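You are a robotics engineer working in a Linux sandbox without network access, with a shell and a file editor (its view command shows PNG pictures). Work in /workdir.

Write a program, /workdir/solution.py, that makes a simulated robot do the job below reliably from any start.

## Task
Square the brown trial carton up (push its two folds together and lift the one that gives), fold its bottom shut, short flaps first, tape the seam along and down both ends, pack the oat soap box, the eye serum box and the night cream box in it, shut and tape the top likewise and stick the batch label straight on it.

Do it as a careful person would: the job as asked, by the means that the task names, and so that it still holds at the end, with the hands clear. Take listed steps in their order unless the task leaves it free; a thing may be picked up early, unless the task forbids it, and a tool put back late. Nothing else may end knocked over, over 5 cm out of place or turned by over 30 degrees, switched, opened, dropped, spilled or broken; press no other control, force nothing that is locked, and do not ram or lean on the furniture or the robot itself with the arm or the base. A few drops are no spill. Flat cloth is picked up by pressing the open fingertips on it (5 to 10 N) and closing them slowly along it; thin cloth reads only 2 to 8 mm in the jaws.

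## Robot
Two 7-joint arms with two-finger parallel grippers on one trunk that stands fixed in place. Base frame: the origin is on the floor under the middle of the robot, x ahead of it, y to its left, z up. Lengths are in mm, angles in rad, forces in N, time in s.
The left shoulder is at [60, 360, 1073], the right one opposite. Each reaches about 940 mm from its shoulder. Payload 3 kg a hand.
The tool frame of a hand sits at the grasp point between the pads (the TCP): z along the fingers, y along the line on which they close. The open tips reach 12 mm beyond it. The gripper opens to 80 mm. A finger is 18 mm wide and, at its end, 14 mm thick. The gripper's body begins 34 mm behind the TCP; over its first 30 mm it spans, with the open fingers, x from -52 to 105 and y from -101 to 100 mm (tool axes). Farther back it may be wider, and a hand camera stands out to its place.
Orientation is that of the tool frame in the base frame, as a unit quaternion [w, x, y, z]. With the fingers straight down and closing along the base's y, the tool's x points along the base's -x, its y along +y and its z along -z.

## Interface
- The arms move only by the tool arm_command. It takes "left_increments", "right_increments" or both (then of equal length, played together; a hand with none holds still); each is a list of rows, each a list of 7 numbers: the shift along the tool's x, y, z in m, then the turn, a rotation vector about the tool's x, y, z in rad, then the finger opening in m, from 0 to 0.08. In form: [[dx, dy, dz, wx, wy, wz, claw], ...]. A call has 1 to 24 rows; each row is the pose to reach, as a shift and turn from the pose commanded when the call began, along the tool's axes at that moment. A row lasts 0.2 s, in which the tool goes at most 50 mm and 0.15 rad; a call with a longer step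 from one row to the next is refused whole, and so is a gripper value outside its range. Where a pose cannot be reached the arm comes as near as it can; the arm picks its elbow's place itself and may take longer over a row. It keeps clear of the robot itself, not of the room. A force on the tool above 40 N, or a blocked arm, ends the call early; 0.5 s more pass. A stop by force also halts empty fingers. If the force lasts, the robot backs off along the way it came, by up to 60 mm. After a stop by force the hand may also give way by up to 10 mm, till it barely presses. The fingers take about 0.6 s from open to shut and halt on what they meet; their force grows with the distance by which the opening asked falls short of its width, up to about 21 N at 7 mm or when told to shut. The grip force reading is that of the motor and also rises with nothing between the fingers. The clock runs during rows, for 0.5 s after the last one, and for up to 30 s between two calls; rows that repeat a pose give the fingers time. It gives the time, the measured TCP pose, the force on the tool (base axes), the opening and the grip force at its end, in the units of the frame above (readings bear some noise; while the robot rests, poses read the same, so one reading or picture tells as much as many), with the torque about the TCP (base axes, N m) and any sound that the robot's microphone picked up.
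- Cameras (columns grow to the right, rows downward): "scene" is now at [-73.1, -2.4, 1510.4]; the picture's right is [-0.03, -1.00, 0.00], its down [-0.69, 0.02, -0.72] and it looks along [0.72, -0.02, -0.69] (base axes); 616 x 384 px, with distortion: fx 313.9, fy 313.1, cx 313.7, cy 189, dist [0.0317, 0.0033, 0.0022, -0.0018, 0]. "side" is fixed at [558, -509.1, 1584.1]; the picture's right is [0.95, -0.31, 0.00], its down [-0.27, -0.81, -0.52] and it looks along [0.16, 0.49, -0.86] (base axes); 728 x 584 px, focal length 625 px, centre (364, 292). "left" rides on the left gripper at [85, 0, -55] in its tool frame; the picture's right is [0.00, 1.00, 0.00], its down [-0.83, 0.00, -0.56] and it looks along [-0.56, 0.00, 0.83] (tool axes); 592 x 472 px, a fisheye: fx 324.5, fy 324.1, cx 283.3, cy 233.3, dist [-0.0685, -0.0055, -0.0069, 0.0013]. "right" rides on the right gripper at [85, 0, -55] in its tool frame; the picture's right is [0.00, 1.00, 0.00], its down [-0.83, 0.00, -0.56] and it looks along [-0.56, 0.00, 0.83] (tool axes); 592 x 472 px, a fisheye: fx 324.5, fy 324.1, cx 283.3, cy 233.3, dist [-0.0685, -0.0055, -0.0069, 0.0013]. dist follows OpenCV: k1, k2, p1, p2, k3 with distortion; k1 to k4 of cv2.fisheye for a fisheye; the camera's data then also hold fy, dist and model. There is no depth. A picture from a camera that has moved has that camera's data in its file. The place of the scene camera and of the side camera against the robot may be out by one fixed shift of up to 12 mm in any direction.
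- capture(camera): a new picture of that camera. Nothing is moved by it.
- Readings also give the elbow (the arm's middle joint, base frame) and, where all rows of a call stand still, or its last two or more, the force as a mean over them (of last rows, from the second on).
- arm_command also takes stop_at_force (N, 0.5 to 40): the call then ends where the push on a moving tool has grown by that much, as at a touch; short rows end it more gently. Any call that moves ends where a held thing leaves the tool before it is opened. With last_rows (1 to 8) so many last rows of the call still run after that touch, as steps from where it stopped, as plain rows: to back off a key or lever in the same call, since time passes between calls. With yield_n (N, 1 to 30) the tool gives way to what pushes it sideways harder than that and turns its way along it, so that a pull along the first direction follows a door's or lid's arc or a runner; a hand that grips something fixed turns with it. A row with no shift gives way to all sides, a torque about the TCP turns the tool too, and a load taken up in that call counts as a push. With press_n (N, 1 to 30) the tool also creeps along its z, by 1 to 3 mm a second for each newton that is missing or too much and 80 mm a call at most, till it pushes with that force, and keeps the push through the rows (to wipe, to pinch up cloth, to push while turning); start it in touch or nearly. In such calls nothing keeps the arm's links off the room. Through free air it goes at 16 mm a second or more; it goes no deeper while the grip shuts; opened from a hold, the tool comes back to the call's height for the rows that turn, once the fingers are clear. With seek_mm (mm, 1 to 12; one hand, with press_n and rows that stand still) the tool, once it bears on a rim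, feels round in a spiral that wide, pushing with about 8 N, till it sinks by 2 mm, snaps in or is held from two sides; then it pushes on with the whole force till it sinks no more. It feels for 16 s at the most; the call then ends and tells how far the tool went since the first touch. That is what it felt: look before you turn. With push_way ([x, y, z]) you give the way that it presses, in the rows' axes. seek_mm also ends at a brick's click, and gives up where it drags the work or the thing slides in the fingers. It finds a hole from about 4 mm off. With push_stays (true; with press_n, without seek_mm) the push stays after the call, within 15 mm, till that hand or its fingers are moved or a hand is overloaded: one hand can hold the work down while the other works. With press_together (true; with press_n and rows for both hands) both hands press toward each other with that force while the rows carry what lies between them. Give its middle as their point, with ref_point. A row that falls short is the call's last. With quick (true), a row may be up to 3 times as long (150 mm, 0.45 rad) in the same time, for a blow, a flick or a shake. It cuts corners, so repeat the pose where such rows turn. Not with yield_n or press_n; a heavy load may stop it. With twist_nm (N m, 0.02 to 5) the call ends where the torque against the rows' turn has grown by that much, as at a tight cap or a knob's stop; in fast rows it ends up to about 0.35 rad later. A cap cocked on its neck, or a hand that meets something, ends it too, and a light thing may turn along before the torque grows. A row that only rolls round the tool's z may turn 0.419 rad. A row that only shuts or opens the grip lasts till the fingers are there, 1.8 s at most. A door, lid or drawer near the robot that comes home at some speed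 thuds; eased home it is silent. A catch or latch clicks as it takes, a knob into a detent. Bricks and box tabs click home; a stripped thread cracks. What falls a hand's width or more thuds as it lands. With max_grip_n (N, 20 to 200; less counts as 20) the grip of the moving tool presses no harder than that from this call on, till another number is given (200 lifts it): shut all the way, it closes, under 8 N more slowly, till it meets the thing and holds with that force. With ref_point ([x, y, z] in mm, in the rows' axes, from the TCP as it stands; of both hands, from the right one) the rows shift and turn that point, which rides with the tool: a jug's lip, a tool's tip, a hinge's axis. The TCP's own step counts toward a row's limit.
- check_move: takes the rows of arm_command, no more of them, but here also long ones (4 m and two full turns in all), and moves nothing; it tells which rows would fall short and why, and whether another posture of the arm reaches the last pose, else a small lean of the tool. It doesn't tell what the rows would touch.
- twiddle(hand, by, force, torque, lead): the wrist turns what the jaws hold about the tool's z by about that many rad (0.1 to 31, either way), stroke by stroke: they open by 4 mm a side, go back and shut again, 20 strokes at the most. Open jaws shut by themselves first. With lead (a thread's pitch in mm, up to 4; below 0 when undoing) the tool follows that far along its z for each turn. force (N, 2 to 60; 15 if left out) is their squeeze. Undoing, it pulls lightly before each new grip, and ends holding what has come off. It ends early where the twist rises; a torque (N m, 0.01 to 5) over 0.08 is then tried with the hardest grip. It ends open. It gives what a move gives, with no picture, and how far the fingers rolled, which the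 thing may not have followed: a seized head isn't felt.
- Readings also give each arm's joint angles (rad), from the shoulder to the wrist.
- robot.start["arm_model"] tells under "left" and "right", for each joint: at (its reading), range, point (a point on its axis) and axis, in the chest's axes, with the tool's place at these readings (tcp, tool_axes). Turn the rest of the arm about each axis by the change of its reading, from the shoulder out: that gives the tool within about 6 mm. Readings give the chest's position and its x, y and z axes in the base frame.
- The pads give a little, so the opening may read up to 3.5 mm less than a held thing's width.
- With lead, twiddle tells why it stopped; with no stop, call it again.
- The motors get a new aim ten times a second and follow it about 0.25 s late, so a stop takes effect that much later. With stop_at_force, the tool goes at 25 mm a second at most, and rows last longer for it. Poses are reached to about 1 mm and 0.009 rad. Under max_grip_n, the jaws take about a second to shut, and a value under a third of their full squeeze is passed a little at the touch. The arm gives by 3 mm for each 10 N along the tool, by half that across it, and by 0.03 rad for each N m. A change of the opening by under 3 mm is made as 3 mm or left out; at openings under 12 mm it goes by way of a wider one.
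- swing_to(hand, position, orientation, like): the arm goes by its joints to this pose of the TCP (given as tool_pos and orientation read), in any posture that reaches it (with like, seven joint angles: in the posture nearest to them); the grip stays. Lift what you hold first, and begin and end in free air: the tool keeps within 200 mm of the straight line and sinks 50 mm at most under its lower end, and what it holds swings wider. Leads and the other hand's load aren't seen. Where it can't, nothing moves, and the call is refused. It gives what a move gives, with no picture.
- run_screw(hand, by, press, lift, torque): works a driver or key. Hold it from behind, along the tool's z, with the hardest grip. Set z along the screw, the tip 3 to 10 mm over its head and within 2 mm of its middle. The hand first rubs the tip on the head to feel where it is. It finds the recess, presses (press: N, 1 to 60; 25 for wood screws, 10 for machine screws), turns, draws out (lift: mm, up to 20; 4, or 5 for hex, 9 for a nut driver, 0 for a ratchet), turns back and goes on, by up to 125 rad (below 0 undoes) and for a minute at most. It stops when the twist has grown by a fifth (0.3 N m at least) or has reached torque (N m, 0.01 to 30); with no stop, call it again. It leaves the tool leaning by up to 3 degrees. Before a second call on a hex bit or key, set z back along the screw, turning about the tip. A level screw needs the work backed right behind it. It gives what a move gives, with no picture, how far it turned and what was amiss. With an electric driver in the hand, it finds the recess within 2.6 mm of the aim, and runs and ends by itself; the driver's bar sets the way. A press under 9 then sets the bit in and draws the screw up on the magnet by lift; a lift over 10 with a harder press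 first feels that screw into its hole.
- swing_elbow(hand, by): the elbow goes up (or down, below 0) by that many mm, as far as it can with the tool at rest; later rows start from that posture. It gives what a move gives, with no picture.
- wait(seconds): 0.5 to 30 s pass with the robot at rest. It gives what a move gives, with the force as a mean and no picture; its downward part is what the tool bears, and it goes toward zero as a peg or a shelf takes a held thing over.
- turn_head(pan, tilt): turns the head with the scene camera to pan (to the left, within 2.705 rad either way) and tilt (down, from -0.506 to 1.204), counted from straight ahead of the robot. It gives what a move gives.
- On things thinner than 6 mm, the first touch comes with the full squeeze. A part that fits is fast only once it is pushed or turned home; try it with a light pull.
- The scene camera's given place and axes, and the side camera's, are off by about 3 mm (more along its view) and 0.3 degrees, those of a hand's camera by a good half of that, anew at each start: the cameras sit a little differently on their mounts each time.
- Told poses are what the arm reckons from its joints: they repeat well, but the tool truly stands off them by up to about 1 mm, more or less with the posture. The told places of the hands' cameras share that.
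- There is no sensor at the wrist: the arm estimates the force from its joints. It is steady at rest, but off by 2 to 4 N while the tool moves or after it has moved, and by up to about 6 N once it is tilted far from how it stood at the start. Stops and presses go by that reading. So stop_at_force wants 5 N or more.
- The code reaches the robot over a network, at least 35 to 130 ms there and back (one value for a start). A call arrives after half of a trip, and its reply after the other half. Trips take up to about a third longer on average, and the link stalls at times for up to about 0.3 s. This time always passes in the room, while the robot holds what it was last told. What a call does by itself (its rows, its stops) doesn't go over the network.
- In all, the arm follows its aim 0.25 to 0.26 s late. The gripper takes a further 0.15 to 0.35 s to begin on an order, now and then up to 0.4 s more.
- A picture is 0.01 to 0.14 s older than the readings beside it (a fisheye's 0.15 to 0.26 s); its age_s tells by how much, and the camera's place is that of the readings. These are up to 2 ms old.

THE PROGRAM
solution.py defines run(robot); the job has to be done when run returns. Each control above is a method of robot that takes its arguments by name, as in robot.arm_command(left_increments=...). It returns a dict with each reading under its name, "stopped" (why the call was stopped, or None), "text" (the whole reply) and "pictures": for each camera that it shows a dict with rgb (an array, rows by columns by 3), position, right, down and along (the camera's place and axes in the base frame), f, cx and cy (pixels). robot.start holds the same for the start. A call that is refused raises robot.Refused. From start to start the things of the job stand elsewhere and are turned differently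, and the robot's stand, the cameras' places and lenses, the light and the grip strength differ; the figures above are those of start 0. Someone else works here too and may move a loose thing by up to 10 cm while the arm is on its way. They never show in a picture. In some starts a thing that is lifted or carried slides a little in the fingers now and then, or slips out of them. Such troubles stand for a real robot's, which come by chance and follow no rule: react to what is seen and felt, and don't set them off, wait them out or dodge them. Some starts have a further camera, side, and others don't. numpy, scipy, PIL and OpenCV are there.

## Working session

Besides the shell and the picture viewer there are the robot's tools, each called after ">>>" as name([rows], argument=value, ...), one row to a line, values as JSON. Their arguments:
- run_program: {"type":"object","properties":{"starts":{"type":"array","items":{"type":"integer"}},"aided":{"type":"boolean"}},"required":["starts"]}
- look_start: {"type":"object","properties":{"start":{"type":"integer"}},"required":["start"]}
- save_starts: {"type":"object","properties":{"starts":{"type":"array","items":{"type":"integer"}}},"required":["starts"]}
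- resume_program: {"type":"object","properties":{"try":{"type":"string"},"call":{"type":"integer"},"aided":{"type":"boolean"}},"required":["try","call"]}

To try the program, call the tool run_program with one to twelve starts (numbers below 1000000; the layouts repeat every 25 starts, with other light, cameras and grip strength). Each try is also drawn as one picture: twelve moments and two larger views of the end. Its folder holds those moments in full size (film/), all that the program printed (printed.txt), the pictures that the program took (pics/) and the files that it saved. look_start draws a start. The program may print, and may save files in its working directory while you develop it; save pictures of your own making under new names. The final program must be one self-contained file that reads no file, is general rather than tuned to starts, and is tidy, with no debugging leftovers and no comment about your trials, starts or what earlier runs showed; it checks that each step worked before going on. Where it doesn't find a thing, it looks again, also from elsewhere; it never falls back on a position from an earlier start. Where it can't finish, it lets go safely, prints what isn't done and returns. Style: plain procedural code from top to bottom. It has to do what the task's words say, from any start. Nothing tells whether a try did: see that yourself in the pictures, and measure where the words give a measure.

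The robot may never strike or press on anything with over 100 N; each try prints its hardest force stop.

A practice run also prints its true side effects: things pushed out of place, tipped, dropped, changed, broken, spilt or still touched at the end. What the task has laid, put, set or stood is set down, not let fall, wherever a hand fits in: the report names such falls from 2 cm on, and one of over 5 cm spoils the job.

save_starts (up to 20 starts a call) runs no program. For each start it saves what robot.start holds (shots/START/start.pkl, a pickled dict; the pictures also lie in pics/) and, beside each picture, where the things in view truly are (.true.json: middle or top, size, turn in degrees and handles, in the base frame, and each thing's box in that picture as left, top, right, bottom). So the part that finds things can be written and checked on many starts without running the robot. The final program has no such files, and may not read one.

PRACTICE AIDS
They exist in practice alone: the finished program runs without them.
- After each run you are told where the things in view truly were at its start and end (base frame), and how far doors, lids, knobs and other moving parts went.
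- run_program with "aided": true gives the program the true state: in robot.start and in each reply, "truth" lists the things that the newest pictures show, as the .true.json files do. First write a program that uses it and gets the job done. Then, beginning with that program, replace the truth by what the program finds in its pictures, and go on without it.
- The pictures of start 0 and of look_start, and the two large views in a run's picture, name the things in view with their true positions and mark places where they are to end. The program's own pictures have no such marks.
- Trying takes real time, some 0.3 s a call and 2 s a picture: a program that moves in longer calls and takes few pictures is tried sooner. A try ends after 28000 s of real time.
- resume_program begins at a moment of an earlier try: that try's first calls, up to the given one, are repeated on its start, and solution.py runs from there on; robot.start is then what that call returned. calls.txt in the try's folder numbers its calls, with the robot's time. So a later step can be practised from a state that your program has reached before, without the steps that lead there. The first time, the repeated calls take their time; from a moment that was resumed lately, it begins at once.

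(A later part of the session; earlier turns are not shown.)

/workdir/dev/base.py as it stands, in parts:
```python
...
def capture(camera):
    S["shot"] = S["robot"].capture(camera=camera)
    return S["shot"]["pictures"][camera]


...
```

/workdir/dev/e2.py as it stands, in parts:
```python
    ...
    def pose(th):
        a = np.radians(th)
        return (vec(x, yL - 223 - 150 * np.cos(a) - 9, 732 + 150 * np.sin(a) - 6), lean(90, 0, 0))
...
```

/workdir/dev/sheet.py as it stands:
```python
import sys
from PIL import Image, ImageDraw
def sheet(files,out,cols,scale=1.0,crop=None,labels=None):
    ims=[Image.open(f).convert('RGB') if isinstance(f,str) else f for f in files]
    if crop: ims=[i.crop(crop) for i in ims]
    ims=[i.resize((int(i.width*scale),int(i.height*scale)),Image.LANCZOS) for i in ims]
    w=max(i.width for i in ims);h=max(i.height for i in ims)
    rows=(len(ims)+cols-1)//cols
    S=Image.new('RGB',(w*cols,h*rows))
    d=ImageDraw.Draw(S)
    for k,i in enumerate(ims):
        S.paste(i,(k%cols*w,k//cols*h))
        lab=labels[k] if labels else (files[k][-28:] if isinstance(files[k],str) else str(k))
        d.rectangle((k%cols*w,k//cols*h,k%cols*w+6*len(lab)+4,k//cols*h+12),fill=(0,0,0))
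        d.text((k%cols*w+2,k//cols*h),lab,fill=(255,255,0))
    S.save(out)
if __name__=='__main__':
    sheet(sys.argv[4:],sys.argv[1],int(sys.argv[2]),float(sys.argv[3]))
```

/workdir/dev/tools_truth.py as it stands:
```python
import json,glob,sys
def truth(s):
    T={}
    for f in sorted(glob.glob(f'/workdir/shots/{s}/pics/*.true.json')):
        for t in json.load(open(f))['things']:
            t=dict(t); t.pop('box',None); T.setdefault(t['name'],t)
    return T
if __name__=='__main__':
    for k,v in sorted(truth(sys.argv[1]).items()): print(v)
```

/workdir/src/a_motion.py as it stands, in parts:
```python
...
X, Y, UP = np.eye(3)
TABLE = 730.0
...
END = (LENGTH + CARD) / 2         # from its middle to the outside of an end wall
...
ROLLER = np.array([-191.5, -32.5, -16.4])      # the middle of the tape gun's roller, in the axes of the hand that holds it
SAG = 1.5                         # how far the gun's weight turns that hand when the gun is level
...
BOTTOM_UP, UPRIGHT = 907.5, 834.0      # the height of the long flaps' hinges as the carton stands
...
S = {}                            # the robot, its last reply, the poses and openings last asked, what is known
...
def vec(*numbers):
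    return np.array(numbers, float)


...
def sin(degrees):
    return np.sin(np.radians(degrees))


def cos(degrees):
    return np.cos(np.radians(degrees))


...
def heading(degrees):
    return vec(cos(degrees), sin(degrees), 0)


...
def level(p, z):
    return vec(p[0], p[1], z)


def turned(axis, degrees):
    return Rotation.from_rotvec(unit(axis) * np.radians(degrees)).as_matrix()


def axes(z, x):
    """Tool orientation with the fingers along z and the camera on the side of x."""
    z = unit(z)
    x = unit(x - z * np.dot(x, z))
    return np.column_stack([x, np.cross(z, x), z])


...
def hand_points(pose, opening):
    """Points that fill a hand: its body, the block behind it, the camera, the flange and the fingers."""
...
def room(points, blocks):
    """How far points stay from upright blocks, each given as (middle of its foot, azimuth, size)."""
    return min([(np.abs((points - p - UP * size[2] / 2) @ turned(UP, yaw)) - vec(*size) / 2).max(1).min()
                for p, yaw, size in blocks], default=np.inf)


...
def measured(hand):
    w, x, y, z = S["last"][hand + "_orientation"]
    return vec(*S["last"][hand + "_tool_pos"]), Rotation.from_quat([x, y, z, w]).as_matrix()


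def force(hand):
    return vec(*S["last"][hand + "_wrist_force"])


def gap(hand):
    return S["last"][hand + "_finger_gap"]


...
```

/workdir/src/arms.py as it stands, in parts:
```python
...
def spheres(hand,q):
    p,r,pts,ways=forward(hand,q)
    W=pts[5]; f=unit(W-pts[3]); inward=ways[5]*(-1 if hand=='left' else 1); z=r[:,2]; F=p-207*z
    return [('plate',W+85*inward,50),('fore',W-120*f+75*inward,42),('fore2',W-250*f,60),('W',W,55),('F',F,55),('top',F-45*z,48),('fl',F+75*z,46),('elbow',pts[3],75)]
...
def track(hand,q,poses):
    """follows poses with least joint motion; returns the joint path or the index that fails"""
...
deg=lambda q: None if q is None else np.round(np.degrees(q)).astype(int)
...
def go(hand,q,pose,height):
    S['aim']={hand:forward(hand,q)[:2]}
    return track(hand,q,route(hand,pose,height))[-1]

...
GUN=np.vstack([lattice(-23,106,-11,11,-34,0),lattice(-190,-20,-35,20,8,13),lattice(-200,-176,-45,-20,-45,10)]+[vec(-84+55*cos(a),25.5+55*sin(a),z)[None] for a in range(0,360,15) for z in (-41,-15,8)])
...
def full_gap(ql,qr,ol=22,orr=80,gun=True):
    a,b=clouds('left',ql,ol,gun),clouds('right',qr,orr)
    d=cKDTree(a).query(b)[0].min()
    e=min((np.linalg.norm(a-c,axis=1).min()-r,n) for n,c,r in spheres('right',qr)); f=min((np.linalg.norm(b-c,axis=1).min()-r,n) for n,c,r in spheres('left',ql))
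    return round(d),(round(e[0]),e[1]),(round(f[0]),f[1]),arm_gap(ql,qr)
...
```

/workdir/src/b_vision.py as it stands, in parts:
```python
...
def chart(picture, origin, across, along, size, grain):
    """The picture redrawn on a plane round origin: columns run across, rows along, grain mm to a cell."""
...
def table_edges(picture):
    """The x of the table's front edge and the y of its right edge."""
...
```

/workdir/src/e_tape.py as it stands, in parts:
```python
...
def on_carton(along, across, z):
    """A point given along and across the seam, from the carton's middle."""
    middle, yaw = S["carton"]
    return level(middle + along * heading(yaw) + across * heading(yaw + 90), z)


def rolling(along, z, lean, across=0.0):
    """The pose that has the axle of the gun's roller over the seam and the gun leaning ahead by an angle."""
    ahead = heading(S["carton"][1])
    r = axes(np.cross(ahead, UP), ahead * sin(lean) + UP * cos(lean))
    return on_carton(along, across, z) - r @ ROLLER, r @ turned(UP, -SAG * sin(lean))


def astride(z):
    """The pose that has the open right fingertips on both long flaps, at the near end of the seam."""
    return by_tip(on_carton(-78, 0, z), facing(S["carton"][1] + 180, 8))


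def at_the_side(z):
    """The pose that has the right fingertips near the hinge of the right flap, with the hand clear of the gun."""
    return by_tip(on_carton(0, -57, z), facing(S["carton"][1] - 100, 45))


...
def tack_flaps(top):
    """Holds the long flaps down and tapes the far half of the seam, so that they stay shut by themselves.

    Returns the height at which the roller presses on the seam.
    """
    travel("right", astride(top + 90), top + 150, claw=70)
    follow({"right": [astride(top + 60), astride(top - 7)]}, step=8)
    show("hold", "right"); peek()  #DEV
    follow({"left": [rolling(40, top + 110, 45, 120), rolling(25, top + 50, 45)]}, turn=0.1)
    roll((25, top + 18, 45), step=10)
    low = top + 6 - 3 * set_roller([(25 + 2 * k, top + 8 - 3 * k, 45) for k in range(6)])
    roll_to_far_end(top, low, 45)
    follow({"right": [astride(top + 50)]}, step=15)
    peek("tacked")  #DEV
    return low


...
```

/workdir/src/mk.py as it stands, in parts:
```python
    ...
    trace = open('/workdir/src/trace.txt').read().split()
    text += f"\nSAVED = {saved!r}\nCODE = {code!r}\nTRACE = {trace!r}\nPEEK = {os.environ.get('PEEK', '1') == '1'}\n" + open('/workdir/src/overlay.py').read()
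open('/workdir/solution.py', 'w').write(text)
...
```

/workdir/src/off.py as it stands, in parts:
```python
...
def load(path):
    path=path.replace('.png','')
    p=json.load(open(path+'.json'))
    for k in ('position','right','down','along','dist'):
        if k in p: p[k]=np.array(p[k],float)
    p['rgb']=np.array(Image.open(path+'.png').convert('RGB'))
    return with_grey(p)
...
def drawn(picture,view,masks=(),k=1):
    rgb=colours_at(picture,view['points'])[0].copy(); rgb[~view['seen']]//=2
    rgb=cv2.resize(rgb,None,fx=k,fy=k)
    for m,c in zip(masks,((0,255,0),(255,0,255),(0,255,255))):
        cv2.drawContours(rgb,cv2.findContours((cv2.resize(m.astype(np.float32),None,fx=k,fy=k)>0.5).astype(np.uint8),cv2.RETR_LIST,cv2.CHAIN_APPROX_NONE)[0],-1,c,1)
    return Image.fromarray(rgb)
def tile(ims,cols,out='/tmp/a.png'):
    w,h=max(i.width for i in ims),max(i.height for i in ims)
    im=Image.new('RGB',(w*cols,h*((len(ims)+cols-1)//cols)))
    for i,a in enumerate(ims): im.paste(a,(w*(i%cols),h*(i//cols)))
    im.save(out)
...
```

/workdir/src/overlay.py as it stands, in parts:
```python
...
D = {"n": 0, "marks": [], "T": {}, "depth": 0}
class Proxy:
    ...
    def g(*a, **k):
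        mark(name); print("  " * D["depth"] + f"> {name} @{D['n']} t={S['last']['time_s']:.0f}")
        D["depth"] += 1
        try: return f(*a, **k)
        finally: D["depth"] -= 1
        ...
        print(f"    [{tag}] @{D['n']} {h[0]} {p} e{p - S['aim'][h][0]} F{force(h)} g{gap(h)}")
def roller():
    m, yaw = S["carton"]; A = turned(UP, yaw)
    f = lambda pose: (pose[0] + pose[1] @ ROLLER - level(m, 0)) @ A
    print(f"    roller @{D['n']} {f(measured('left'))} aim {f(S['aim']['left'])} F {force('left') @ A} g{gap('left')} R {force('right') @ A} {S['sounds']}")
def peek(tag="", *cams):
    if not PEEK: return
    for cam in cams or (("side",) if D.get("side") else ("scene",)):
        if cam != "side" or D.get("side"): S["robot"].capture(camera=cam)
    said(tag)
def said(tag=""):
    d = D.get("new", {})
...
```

View /tmp/c.png

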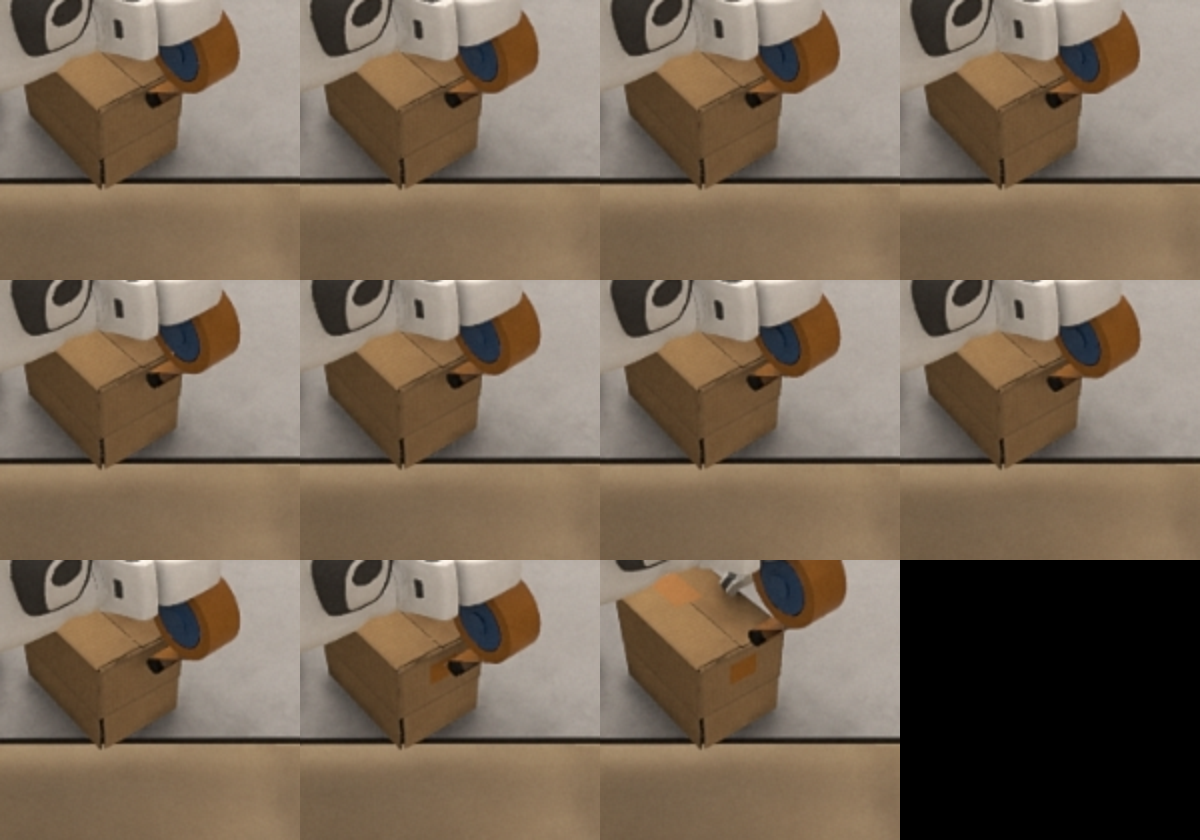

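```bash
cd /workdir/src; python3 - <<'E'
s=open('e_tape.py').read()
a=s.index('def rolling'); b=s.index('def astride')
s=s[:a]+'''def rolling(along, z, lean, twist=0.0, across=0.0):
    """The pose that has the axle of the gun's roller over the seam and the gun leaning ahead by an angle.

    The hand leans by twist more than the gun, which so is pried round in the jaws and pressed against a wall.
    """
    ahead = heading(S["carton"][1])
    r = axes(np.cross(ahead, UP), ahead * sin(lean) + UP * cos(lean))
    return on_carton(along, across, z) - r @ ROLLER, r @ turned(UP, -SAG * sin(lean) - twist)


'''+s[b:]
s=s.replace('rolling(40, top + 110, 45, 120)','rolling(40, top + 110, 45, across=120)')
open('e_tape.py','w').write(s)
s=open('overlay.py').read()
a=s.index('def roller'); b=s.index('def peek')
s=s[:a]+'''def roller():
    m, yaw = S["carton"]; A = turned(UP, yaw)
    f = lambda pose: (pose[0] + pose[1] @ ROLLER - level(m, 0)) @ A
    p, R = measured('left'); rot = Rotation.from_matrix(S['aim']['left'][1].T @ R).as_rotvec()[2] / 0.03
    print(f"    roller @{D['n']} {f(measured('left'))} e {f(measured('left')) - f(S['aim']['left'])} F {(force('left') @ A)[[0, 2]]} M {vec(*S['last']['left_moment']) @ R[:, 2]:.2f} T {rot:.2f} g{gap('left')} R {(force('right') @ A)[[0, 2]]} {' '.join(S['sounds'])}")
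def gun():
    S["robot"].capture(camera="scene")
    t = D["new"].get("blue tape gun"); p, R = measured("left")
    print("        gun in hand", t and (vec(*t["centre"]) - p) @ R, t and [(vec(*h.get("centre", h.get("middle", h))) - p) @ R if isinstance(h, dict) else h for h in t.get("handles", [])])
'''+s[b:]
open('overlay.py','w').write(s)
E
./mk.py dev '
top=BOTTOM_UP+1.5
gun(); print(D["new"].get("blue tape gun"))
travel("right", at_the_side(top + 50), top + 70, claw=0)
follow({"right": [at_the_side(top - 5)]}, step=8)
roll((60, top + 60, 45), step=40); gun()
roll((60, top + 18, 45), step=10)
roll((62, top + 4, 45), step=4)
roll((END - 8, top+4, 48), step=7)
roll((END + 22, top+4, 50), (END + 22, top - 10, 55), (END + 13, top - 12, 55))
for tw in range(4,37,4):
    roll((END + 13, top - 12, 55, tw), step=4)
    if vec(*S["last"]["left_moment"]) @ S["aim"]["left"][1][:,2] > 1.4: break
gun()
roll((END + 13, top - 32, 55, tw), step=4)
roll((END + 13, top - 52, 55, tw), step=4); gun(); peek()
for lean in (50,45,40,35):
    roll((END + 13, top - 52, lean, tw), step=4)
gun()
roll((END + 13, top - 52, 35, 0), step=4)
roll((END + 30, top - 42, 35), (END + 30, top + 60, 35), step=12); gun()
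roll((0, top + 60, 10), (-END - 35, top + 50, 3), step=40); gun()
' 058_start0 tape_seam
```

```text
resume 058_start0 call 241
```

>>> resume_program(try="058_start0", call=241, aided=true)

```text
start 0: the program ran to its end; ended at 521 s after 15 calls; force stops 0; side effects: tc carton back bottom is still touched; tc gun is still touched; picture: runs/063_start0/film.png
truly, at the start (base frame, mm): brown trial carton middle [735.0, 105.0, 732.0], turned -90.0 degrees; oat soap box middle [609.0, -346.0, 745.0], turned 164.0 degrees; brown trial carton inside top [690.0, 105.0, 808.0], turned -90.0 degrees; eye serum box middle [826.0, -206.0, 747.0], turned -142.0 degrees; night cream box middle [751.0, -374.0, 750.0], turned -60.0 degrees; batch label middle [675.0, 315.0, 805.0], turned -90.0 degrees; label feeder middle [701.0, 315.0, 767.0], turned -90.0 degrees; brown trial carton left bottom flap middle [650.0, 140.0, 738.0], turned to 0.0 degrees (shut 90.0, open 0.0); brown trial carton left wall middle [735.0, 140.0, 738.0], turned to 2.0 degrees (shut 90.0, open 0.0); brown trial carton front bottom flap middle [646.0, 105.0, 732.0], turned to 0.0 degrees (shut 90.0, open 0.0); blue tape gun middle [764.0, 469.0, 759.0], turned 10.0 degrees; brown trial carton left top flap middle [820.0, 140.0, 738.0], turned to 0.0 degrees (shut 90.0, open 0.0); brown trial carton right bottom flap middle [650.0, -80.0, 734.0], turned to -0.0 degrees (shut 90.0, open 0.0); brown trial carton back bottom flap middle [646.0, -45.0, 741.0], turned to 0.0 degrees (shut 90.0, open 0.0); brown trial carton front top flap middle [824.0, 105.0, 732.0], turned to 0.0 degrees (shut 90.0, open 0.0); brown trial carton right wall middle [735.0, -80.0, 734.0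], turned to 2.0 degrees (shut 90.0, open 0.0)
truly, at the end (base frame, mm): brown trial carton middle [611.0, 118.0, 856.0], turned -142.0 degrees; oat soap box middle [625.0, -514.0, 745.0], turned 180.0 degrees; brown trial carton inside top [658.0, 58.0, 901.0], turned -142.0 degrees; eye serum box middle [815.0, -514.0, 747.0], turned -180.0 degrees; night cream box middle [715.0, -514.0, 750.0], turned -90.0 degrees; batch label middle [675.0, 315.0, 805.0], turned -90.0 degrees; brown trial carton back bottom flap middle [679.0, 25.0, 907.0], turned to 90.3 degrees (shut 90.0, open 0.0); brown trial carton back wall middle [703.0, -5.0, 856.0], turned to 91.3 degrees (shut 90.0, open 0.0); blue tape gun middle [823.0, 192.0, 1018.0], turned -143.0 degrees; brown trial carton left bottom flap middle [715.0, 102.0, 903.0], turned to 90.0 degrees (shut 90.0, open 0.0); brown trial carton right bottom flap middle [599.0, 11.0, 903.0], turned to 90.0 degrees (shut 90.0, open 0.0); brown trial carton front bottom flap middle [634.0, 88.0, 907.0], turned to 90.3 degrees (shut 90.0, open 0.0); brown trial carton left wall middle [745.0, 125.0, 856.0], turned to 88.7 degrees (shut 90.0, open 0.0); brown trial carton right wall middle [568.0, -12.0, 856.0], turned to 88.7 degrees (shut 90.0, open 0.0); brown trial carton back top flap middle [702.0, -4.0, 768.0], turned to 1.3 degrees (shut 90.0, open 0.0); brown trial carton right top flap middle [568.0, -12.0, 772.0], turned to -0.0 degrees (shut 90.0, open 0.0)
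truly, parts that move: brown trial carton left bottom flap turns from 90 (shut) to 0 (open) degrees: 0 at the start, 0 to 90 on the way, 90 at the end; brown trial carton left wall turns from 90 (shut) to 0 (open) degrees: 2 at the start, 2 to 88.7 on the way, 88.7 at the end; brown trial carton front bottom flap turns from 90 (shut) to 0 (open) degrees: 0 at the start, 0 to 90.3 on the way, 90.3 at the end; brown trial carton left top flap turns from 90 (shut) to 0 (open) degrees: 0 at the start, 0 to 0 on the way, 0 at the end; brown trial carton right bottom flap turns from 90 (shut) to 0 (open) degrees: -0 at the start, -0 to 90 on the way, 90 at the end; brown trial carton back bottom flap turns from 90 (shut) to 0 (open) degrees: 0 at the start, 0 to 90.3 on the way, 90.3 at the end; brown trial carton front top flap turns from 90 (shut) to 0 (open) degrees: 0 at the start, 0 to 0 on the way, 0 at the end; brown trial carton right wall turns from 90 (shut) to 0 (open) degrees: 2 at the start, 2 to 88.7 on the way, 88.7 at the end

END @256 t=520.5 real=34
```

```bash
cd /workdir; ./lg | grep -v '^    T' | cut -c1-250
```

```text
        gun in hand [-51.7  12.7 -16.5] [[853.0, 214.0, 1181.0]]
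{'name': 'blue tape gun', 'centre': [804.0, 174.0, 1110.0], 'size': [307.0, 125.0, 58.0], 'yaw': -141.0, 'tilt': 91, 'foot_top_z': [947.0, 1274.0], 'handles': [[853.0, 214.0, 1181.0]]}
    roller @245 [ 57.4   0.7 970.6] e [ 0.3  0.7 -0.5] F [ 2.8 -1.9] M 0.06 T 0.08 g23.2 R [-5.8 18.2] 
        gun in hand [-51.4  13.4 -17.4] [[815.0, 184.0, 1160.0]]
    roller @247 [ 56.8  -0.6 930.2] e [-0.3 -0.6  1.1] F [ 2.7 -1.9] M 0.01 T -0.11 g23.2 R [-6.4 18. ] 
    roller @248 [ 55.4   0.1 920.8] e [-3.7  0.1  5.7] F [2.8 4.4] M -0.83 T -0.81 g21.9 R [-5.2 17.6] rip
    roller @249 [100.1   0.9 918.9] e [-2.   0.9  3.5] F [1.5 2.8] M -0.73 T -0.47 g22.0 R [-6.1 18.4] rip
    roller @250 [123.1   0.3 900.1] e [0.  0.3 0.1] F [ 4.3 -2.2] M 0.21 T 0.02 g22.0 R [-5.5 18. ] 
    roller @251 [116.5   1.9 909.3] e [ 2.4  1.9 -0.9] F [ 5.6 -1.7] M 0.52 T 0.39 g22.8 R [-6.1 18.4] 
    roller @252 [109.    0.8 919. ] e [ 3.1  0.8 -1.9] F [ 5.6 -2. ] M 0.48 T 0.53 g24.1 R [-6.  18.1] rip
    roller @253 [101.7   2.  930.4] e [ 3.3  2.  -1.8] F [ 6. -3.] M 0.62 T 0.57 g25.6 R [-6.2 18.6] 
    roller @254 [ 95.5   1.2 941.9] e [ 3.7  1.2 -2.2] F [ 6.2 -1.6] M 0.70 T 0.64 g27.2 R [-6.1 18.1] 
    roller @255 [ 86.8   0.5 955.6] e [ 0.8  0.5 -0.7] F [ 2.5 -3.5] M 0.33 T 0.30 g29.8 R [-7.6 19.1] rip
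   !! 256 ['left hand out of reach, approached as far as the arm can: row 1 (row 1: joint 7 at its end (1 is at the shoulder); short by 0.0 mm and 0.07 rad)']
DEV EXC 256     ~~~~~~^^^^^^^^^^^^^^^^^^^^^^^^^^^^^^^^^^^^^^^^^^^^^^^^^^^^^^^^^^^^^^^^^^^
  File "solution.py", line 215, in follow
    need(why is None, f"a move was stopped ({why})")
    ~~~~^^^^^^^^^^^^^^^^^^^^^^^^^^^^^^^^^^^^^^^^^^^^
  File "solution.py", line 160, in need
    raise RuntimeError(trouble)
RuntimeError: a move was stopped (out of reach)

END @256 t=520.5 real=34
```

```bash
cd /workdir/src; cat arms.py; ls /tmp/*.py | head -40; cat > /tmp/t.py <<'E'
exec(open('/workdir/src/off.py').read())
ims=[]
for s in (0,4,9,11,13,16):
    p=load(glob.glob(f'/workdir/shots/{s}/pics/*scene.png')[0])
    f,e=table_edges(p); print(s,f,e)
    view=chart(p,vec(900,150,TABLE),-Y,-X,(750,400),2.5)
    im=drawn(p,view); d=ImageDraw.Draw(im)
    for y in range(-500,900,100): c=(900-y)/2.5; d.line([c,0,c,320],fill=(255,0,0) if y==0 else (255,150,150)); d.text((c+2,305),str(y),fill='yellow')
    for x in range(500,1300,100): r=(1300-x)/2.5; d.line([0,r,600,r],fill=(255,150,150)); d.text((2,r),str(x),fill='yellow')
    ims.append(im)
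tile(ims,2)
E
python3 /tmp/t.py
```

```text
exec(open('/workdir/src/off.py').read())
exec(open('/workdir/dev/kin.py').read())
S['model']=pickle.load(open('/workdir/shots/0/start.pkl','rb'))['arm_model']
def spheres(hand,q):
    p,r,pts,ways=forward(hand,q)
    W=pts[5]; f=unit(W-pts[3]); inward=ways[5]*(-1 if hand=='left' else 1); z=r[:,2]; F=p-207*z
    return [('plate',W+85*inward,50),('fore',W-120*f+75*inward,42),('fore2',W-250*f,60),('W',W,55),('F',F,55),('top',F-45*z,48),('fl',F+75*z,46),('elbow',pts[3],75)]
def arm_gap(ql,qr):
    return min((round(np.linalg.norm(a[1]-b[1])-a[2]-b[2]),a[0],b[0]) for a in spheres('left',ql) for b in spheres('right',qr))
def track(hand,q,poses):
    """follows poses with least joint motion; returns the joint path or the index that fails"""
    out=[]; at=forward(hand,q)[:2]
    for k,goal in enumerate(poses):
        n=int(max(1,np.linalg.norm(goal[0]-at[0])/25,Rotation.from_matrix(at[1].T@goal[1]).magnitude()/0.1))
        for i in range(n):
            q2=inverse(hand,*blend(at,goal,(i+1)/n),q)
            if q2 is None: return out+[None]
            q=q2
        at=goal; out.append(q)
    return out
def swivel(hand,q,deg):
    p,r,pts,ways=forward(hand,q)
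    def ang(q):
        pts=forward(hand,q)[2]; ax=unit(pts[5]-pts[0]); e=pts[3]-pts[0]; e-=ax*(e@ax); up=unit(UP-ax*ax[2]); out=np.cross(up,ax)*(1 if hand=='left' else -1)
        return np.degrees(np.arctan2(e@out,e@up))
    if deg is None: return ang(q)
    q=np.array(q,float)
    for _ in range(400):
        if abs(ang(q)-deg)<0.7: break
        h,_,pts,ways=forward(hand,q); J=np.vstack([np.cross(ways,h-pts).T/300,ways.T]); n=np.linalg.svd(J)[2][-1]*0.02
        c=[inverse(hand,p,r,q+s*n) for s in (1,-1)]; c=[x for x in c if x is not None]
        if not c: break
        q=min(c,key=lambda x:abs(ang(x)-deg))
    return q
deg=lambda q: None if q is None else np.round(np.degrees(q)).astype(int)
REST={h:(vec(520,430 if h=='left' else -430,1080),facing(180)) for h in HANDS}
def rest_q(hand,sw): return swivel(hand,inverse(hand,*REST[hand],np.radians([-8,-14,0,133,0,61,-9])),sw)
def go(hand,q,pose,height):
    S['aim']={hand:forward(hand,q)[:2]}
    return track(hand,q,route(hand,pose,height))[-1]

from scipy.spatial import cKDTree
GUN=np.vstack([lattice(-23,106,-11,11,-34,0),lattice(-190,-20,-35,20,8,13),lattice(-200,-176,-45,-20,-45,10)]+[vec(-84+55*cos(a),25.5+55*sin(a),z)[None] for a in range(0,360,15) for z in (-41,-15,8)])
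def clouds(hand,q,opening,gun=False):
    p,r=forward(hand,q)[:2]; pts=hand_points((p,r),opening)
    return np.vstack([pts,p+GUN@r.T]) if gun else pts
def full_gap(ql,qr,ol=22,orr=80,gun=True):
    a,b=clouds('left',ql,ol,gun),clouds('right',qr,orr)
    d=cKDTree(a).query(b)[0].min()
    e=min((np.linalg.norm(a-c,axis=1).min()-r,n) for n,c,r in spheres('right',qr)); f=min((np.linalg.norm(b-c,axis=1).min()-r,n) for n,c,r in spheres('left',ql))
    return round(d),(round(e[0]),e[1]),(round(f[0]),f[1]),arm_gap(ql,qr)
HOME={h:inverse(h,*REST[h],ELBOW_OUT) for h in HANDS}
/tmp/code.py
/tmp/t.py
/tmp/t1.py
/tmp/t2.py
/tmp/t3.py
/tmp/t4.py
/tmp/t5.py
/tmp/t6.py
/tmp/t7.py
0 556.0 -575.0
4 556.0 -359.0
9 595.0 -563.0
11 562.0 -368.0
13 592.0 -368.0
16 541.0 -518.0
```

View /tmp/a.png

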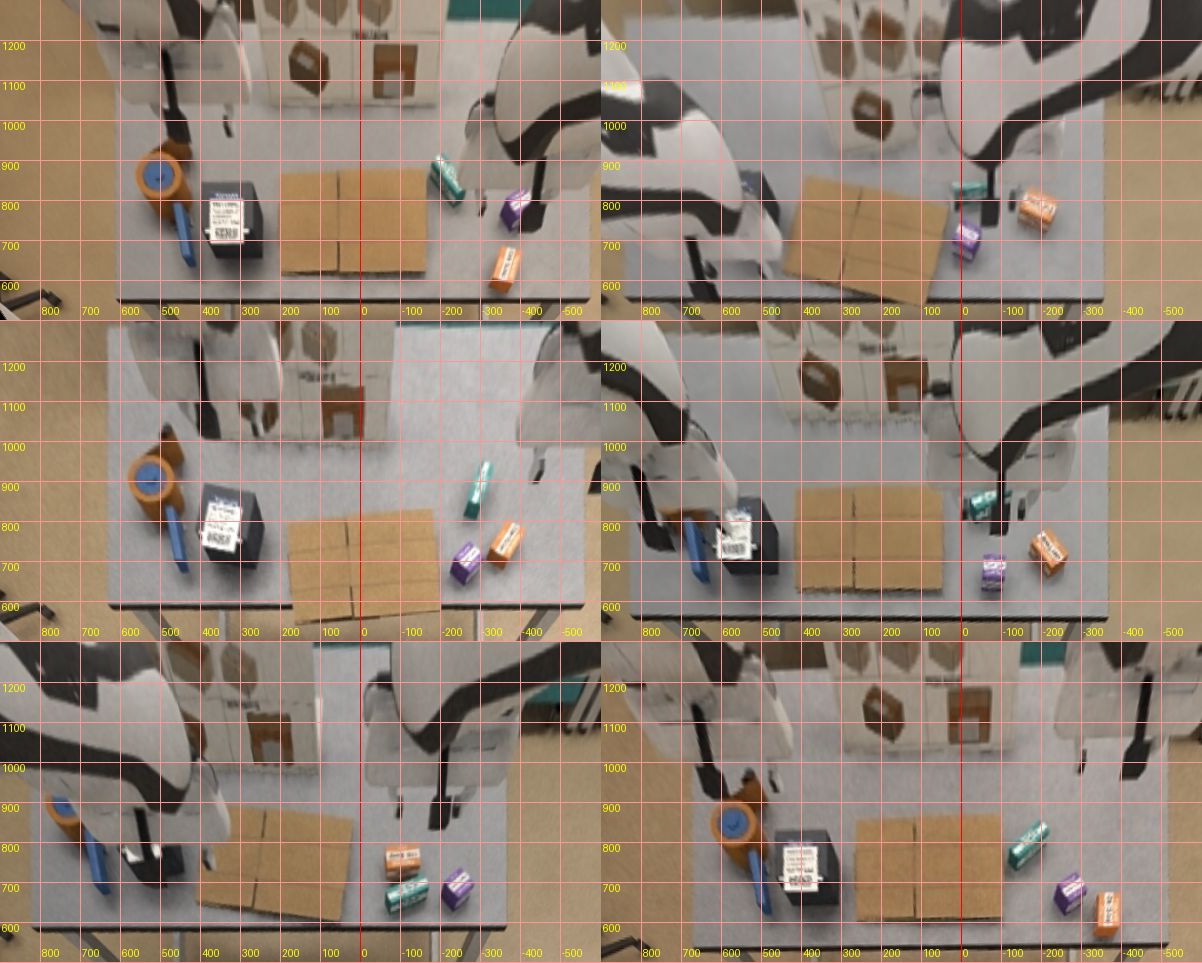

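```bash
cd /workdir/src; grep -n "^22[0-9] \|^23[0-9] \|^24[0-9] " ../runs/058_start0/joints.txt | cut -d' ' -f1,3- | sed 's/ \+/ /g' | awk 'NR%3==1' | cut -c1-150; cat ../dev/kin.py | head -40; cat > /tmp/t.py <<'E'
exec(open('/workdir/src/arms.py').read())
ims=[]
for s in range(25):
    p=load(glob.glob(f'/workdir/shots/{s}/pics/*scene.png')[0])
    view=chart(p,vec(1000,150,TABLE),-Y,-X,(450,200),3.6)
    im=drawn(p,view); d=ImageDraw.Draw(im)
    for y in range(-200,600,200): c=(600-y)/3.6; d.line([c,0,c,320],fill=(255,0,0) if y==0 else (255,150,150))
    for x in range(900,1200,100): r=(1200-x)/3.6; d.line([0,r,600,r],fill=(255,150,150)); d.text((2,r),str(x),fill='yellow')
    d.text((200,2),str(s),fill='red')
    ims.append(im)
tile(ims,5)
E
python3 /tmp/t.py
```

```text
177:220 [709.2 492.8 769.2] [-10 45 -1 99 2 36 -1] [ 337 412 1238] | [ 520.2 -430.1 1079.9] [ -9 -14 1 133 0 61 -9] [ 61 -359 1400]
180:223 [ 620.2 340. 1149.7] [-19 15 -2 110 78 107 80] [ 213 416 1356] | [ 578.1 -47.4 1205.2] [ 20 -1 14 104 -10 64 -105] [ 124 -316 1390]
183:227 [ 620.1 340. 1149.7] [-19 15 -2 110 78 107 80] [ 213 416 1356] | [ 594.8 10.3 1012.1] [ 27 17 8 107 -3 48 -2] [ 206 -272 1352]
186:231 [ 775.6 130.9 1085.7] [ 0 24 12 105 123 51 84] [ 263 342 1328] | [595.9 10.5 921.6] [ 28 25 7 111 -4 37 -1] [ 237 -256 1327]
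189:234 [ 845.4 185.9 1065.6] [ -2 36 9 90 115 53 95] [ 311 357 1282] | [596. 10.5 921.4] [ 28 25 8 111 -4 37 -1] [ 237 -256 1327]
192:238 [ 824.3 169. 1040.1] [ -2 35 10 95 118 54 75] [ 308 354 1286] | [595.7 10.4 921.4] [ 28 25 8 111 -4 37 -1] [ 237 -256 1327]
195:242 [ 846.3 186.1 1144.3] [ 0 30 7 88 112 51 89] [ 289 351 1306] | [696.7 6.5 967.1] [ -2 50 34 73 21 69 -105] [ 347 -326 1225]
198:246 [ 533.9 -59.8 1052.5] [ 17 7 22 133 162 50 9] [ 159 298 1378] | [696.9 6.3 923.3] [ -2 53 33 74 21 66 -107] [ 355 -325 1208]
201:249 [ 556.1 -42. 1052. ] [ 15 8 21 132 159 50 12] [ 167 301 1376] | [697.3 6.5 923.3] [ -2 53 33 74 21 66 -107] [ 355 -325 1208]


def forward(hand, q):
    """Tool pose, joint points and joint axes of an arm at the joint angles q."""
    model = S["model"][hand]
    r, t = np.eye(3), S["chest"].copy()
    points, ways = [], []
    for at, point, way, angle in zip(model["at"], model["point"], model["axis"], q):
        points.append(r @ point + t)
        ways.append(r @ unit(way))
        k = ways[-1]
        cross = np.array([[0, -k[2], k[1]], [k[2], 0, -k[0]], [-k[1], k[0], 0]])
        turn = np.eye(3) + np.sin(angle - at) * cross + (1 - np.cos(angle - at)) * cross @ cross
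        r, t = turn @ r, turn @ (t - points[-1]) + points[-1]
    return r @ model["tcp"] + t, r @ np.array(model["tool_axes"]).T, np.array(points), np.array(ways)


def inverse(hand, p, r, q, rounds=60):
    """Joint angles near q that reach the pose clear of the joints' limits, or None."""
    low, high = np.array(S["model"][hand]["range"]).T + vec(0.08, -0.08)[:, None]
    low[3] = 0.62
    q = np.array(q, float)
    for k in range(rounds):
        here, turned, points, ways = forward(hand, q)
        miss = np.r_[(p - here) / 300, Rotation.from_matrix(r @ turned.T).as_rotvec()]
        if np.abs(miss).max() < 2e-3:
            return q
        jac = np.vstack([np.cross(ways, here - points).T / 300, ways.T])
        change = jac.T @ np.linalg.solve(jac @ jac.T + 1e-3 * np.eye(6), miss)
        stuck = ((q <= low) & (change < 0)) | ((q >= high) & (change > 0))
        if stuck.any():
            jac[:, stuck] = 0
            change = jac.T @ np.linalg.solve(jac @ jac.T + 1e-3 * np.eye(6), miss)
        q = np.clip(q + change / max(1.0, np.abs(change).max() / 0.3), low, high)
    return None


def joints(hand):
    return np.array(S["last"][hand + "_joint angles"], float)
```

View /tmp/a.png

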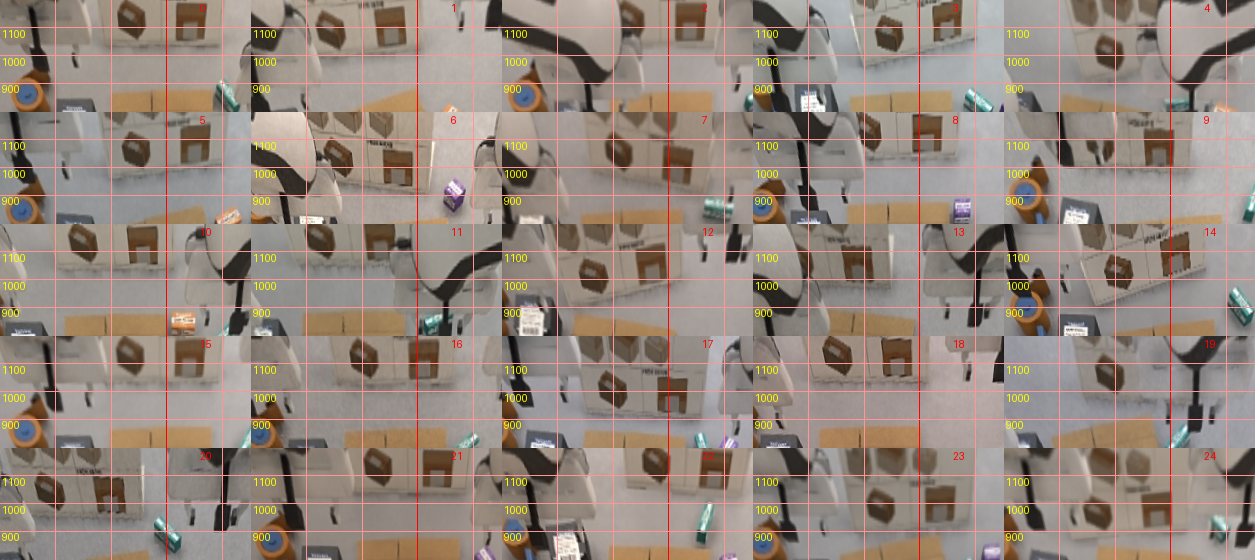

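```bash
cd /workdir/src; cat > /tmp/t.py <<'E'
exec(open('/workdir/src/arms.py').read())
print(np.round(np.degrees(S['model']['left']['range'])).tolist())
ROLLER[0]=-181.5; GUN[:,0]+=10
q0=np.radians([-19,15,-2,110,78,107,80]); qr0=np.radians([20,-1,14,104,-10,64,-105])
for yaw,wy in ((36,55),(44,55),(44,30),(52,30),(52,0),(60,0)):
  for front in (550,600):
    for hinge in (BOTTOM_UP,UPRIGHT):
        top=hinge+1.5
        S['carton']=vec(655 if front==550 else 697,wy,TABLE),yaw
        path=[rolling(40,top+110,45,across=120),rolling(25,top+8,45),rolling(END+13,top-45,62,12),rolling(END+30,top+60,35),rolling(0,top+60,10),rolling(-END-35,top+50,5),rolling(-END-25,top-48,5),rolling(-END-15,top-48,3,-14),rolling(-END-15,top+10,5),rolling(0,top+8,42),rolling(END+13,top-45,62,12)]
        Q=track('left',q0,path)
        if Q[-1] is None: print(yaw,wy,front,hinge,'fails at',len(Q)-1); continue
        p,r=rolling(END+13,top-45,62); pts=np.vstack([p+GUN@r.T,hand_points(rolling(END+13,top-45,62,12),22)])
        card=(905+(front-550)*0.8+0.27*(pts[:,2]-TABLE)-pts[:,0]).min()
        feeder=[(vec(front+151,315,TABLE),0,(144,118,78))]
        fe=min(room(pts,feeder),min(room(c[None],feeder)-rad for n,c,rad in spheres('left',Q[-1])))
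        qr=go('right',qr0,at_the_side(top),top+70)
        gaps=None if qr is None else min(min(g[0],g[1][0],g[2][0],g[3][0]) for g in [full_gap(q,qr,22,0) for q in Q[4:]])
        print(yaw,wy,front,hinge,'j5',deg(Q[6])[4],'j7',deg(Q[2])[6],deg(Q[-1])[6],'j4',deg(Q[-1])[3],'card',round(card),'feeder',round(fe),'gap',gaps)
E
python3 /tmp/t.py
```

```text
[[-164.0, 164.0], [-99.0, 99.0], [-164.0, 164.0], [6.0, 174.0], [-164.0, 164.0], [-33.0, 179.0], [-209.0, 119.0]]
36 55 550 907.5 fails at 2
36 55 550 834.0 j5 157 j7 114 114 j4 72 card -8 feeder 41 gap 21
36 55 600 907.5 fails at 2
36 55 600 834.0 fails at 2
44 55 550 907.5 fails at 5
44 55 550 834.0 fails at 5
44 55 600 907.5 fails at 5
44 55 600 834.0 fails at 5
44 30 550 907.5 fails at 5
44 30 550 834.0 fails at 5
44 30 600 907.5 fails at 5
44 30 600 834.0 fails at 5
52 30 550 907.5 fails at 4
52 30 550 834.0 fails at 4
52 30 600 907.5 fails at 5
52 30 600 834.0 fails at 4
52 0 550 907.5 fails at 4
52 0 550 834.0 fails at 4
52 0 600 907.5 fails at 4
52 0 600 834.0 fails at 4
60 0 550 907.5 fails at 1
60 0 550 834.0 fails at 1
60 0 600 907.5 fails at 1
60 0 600 834.0 fails at 4
```

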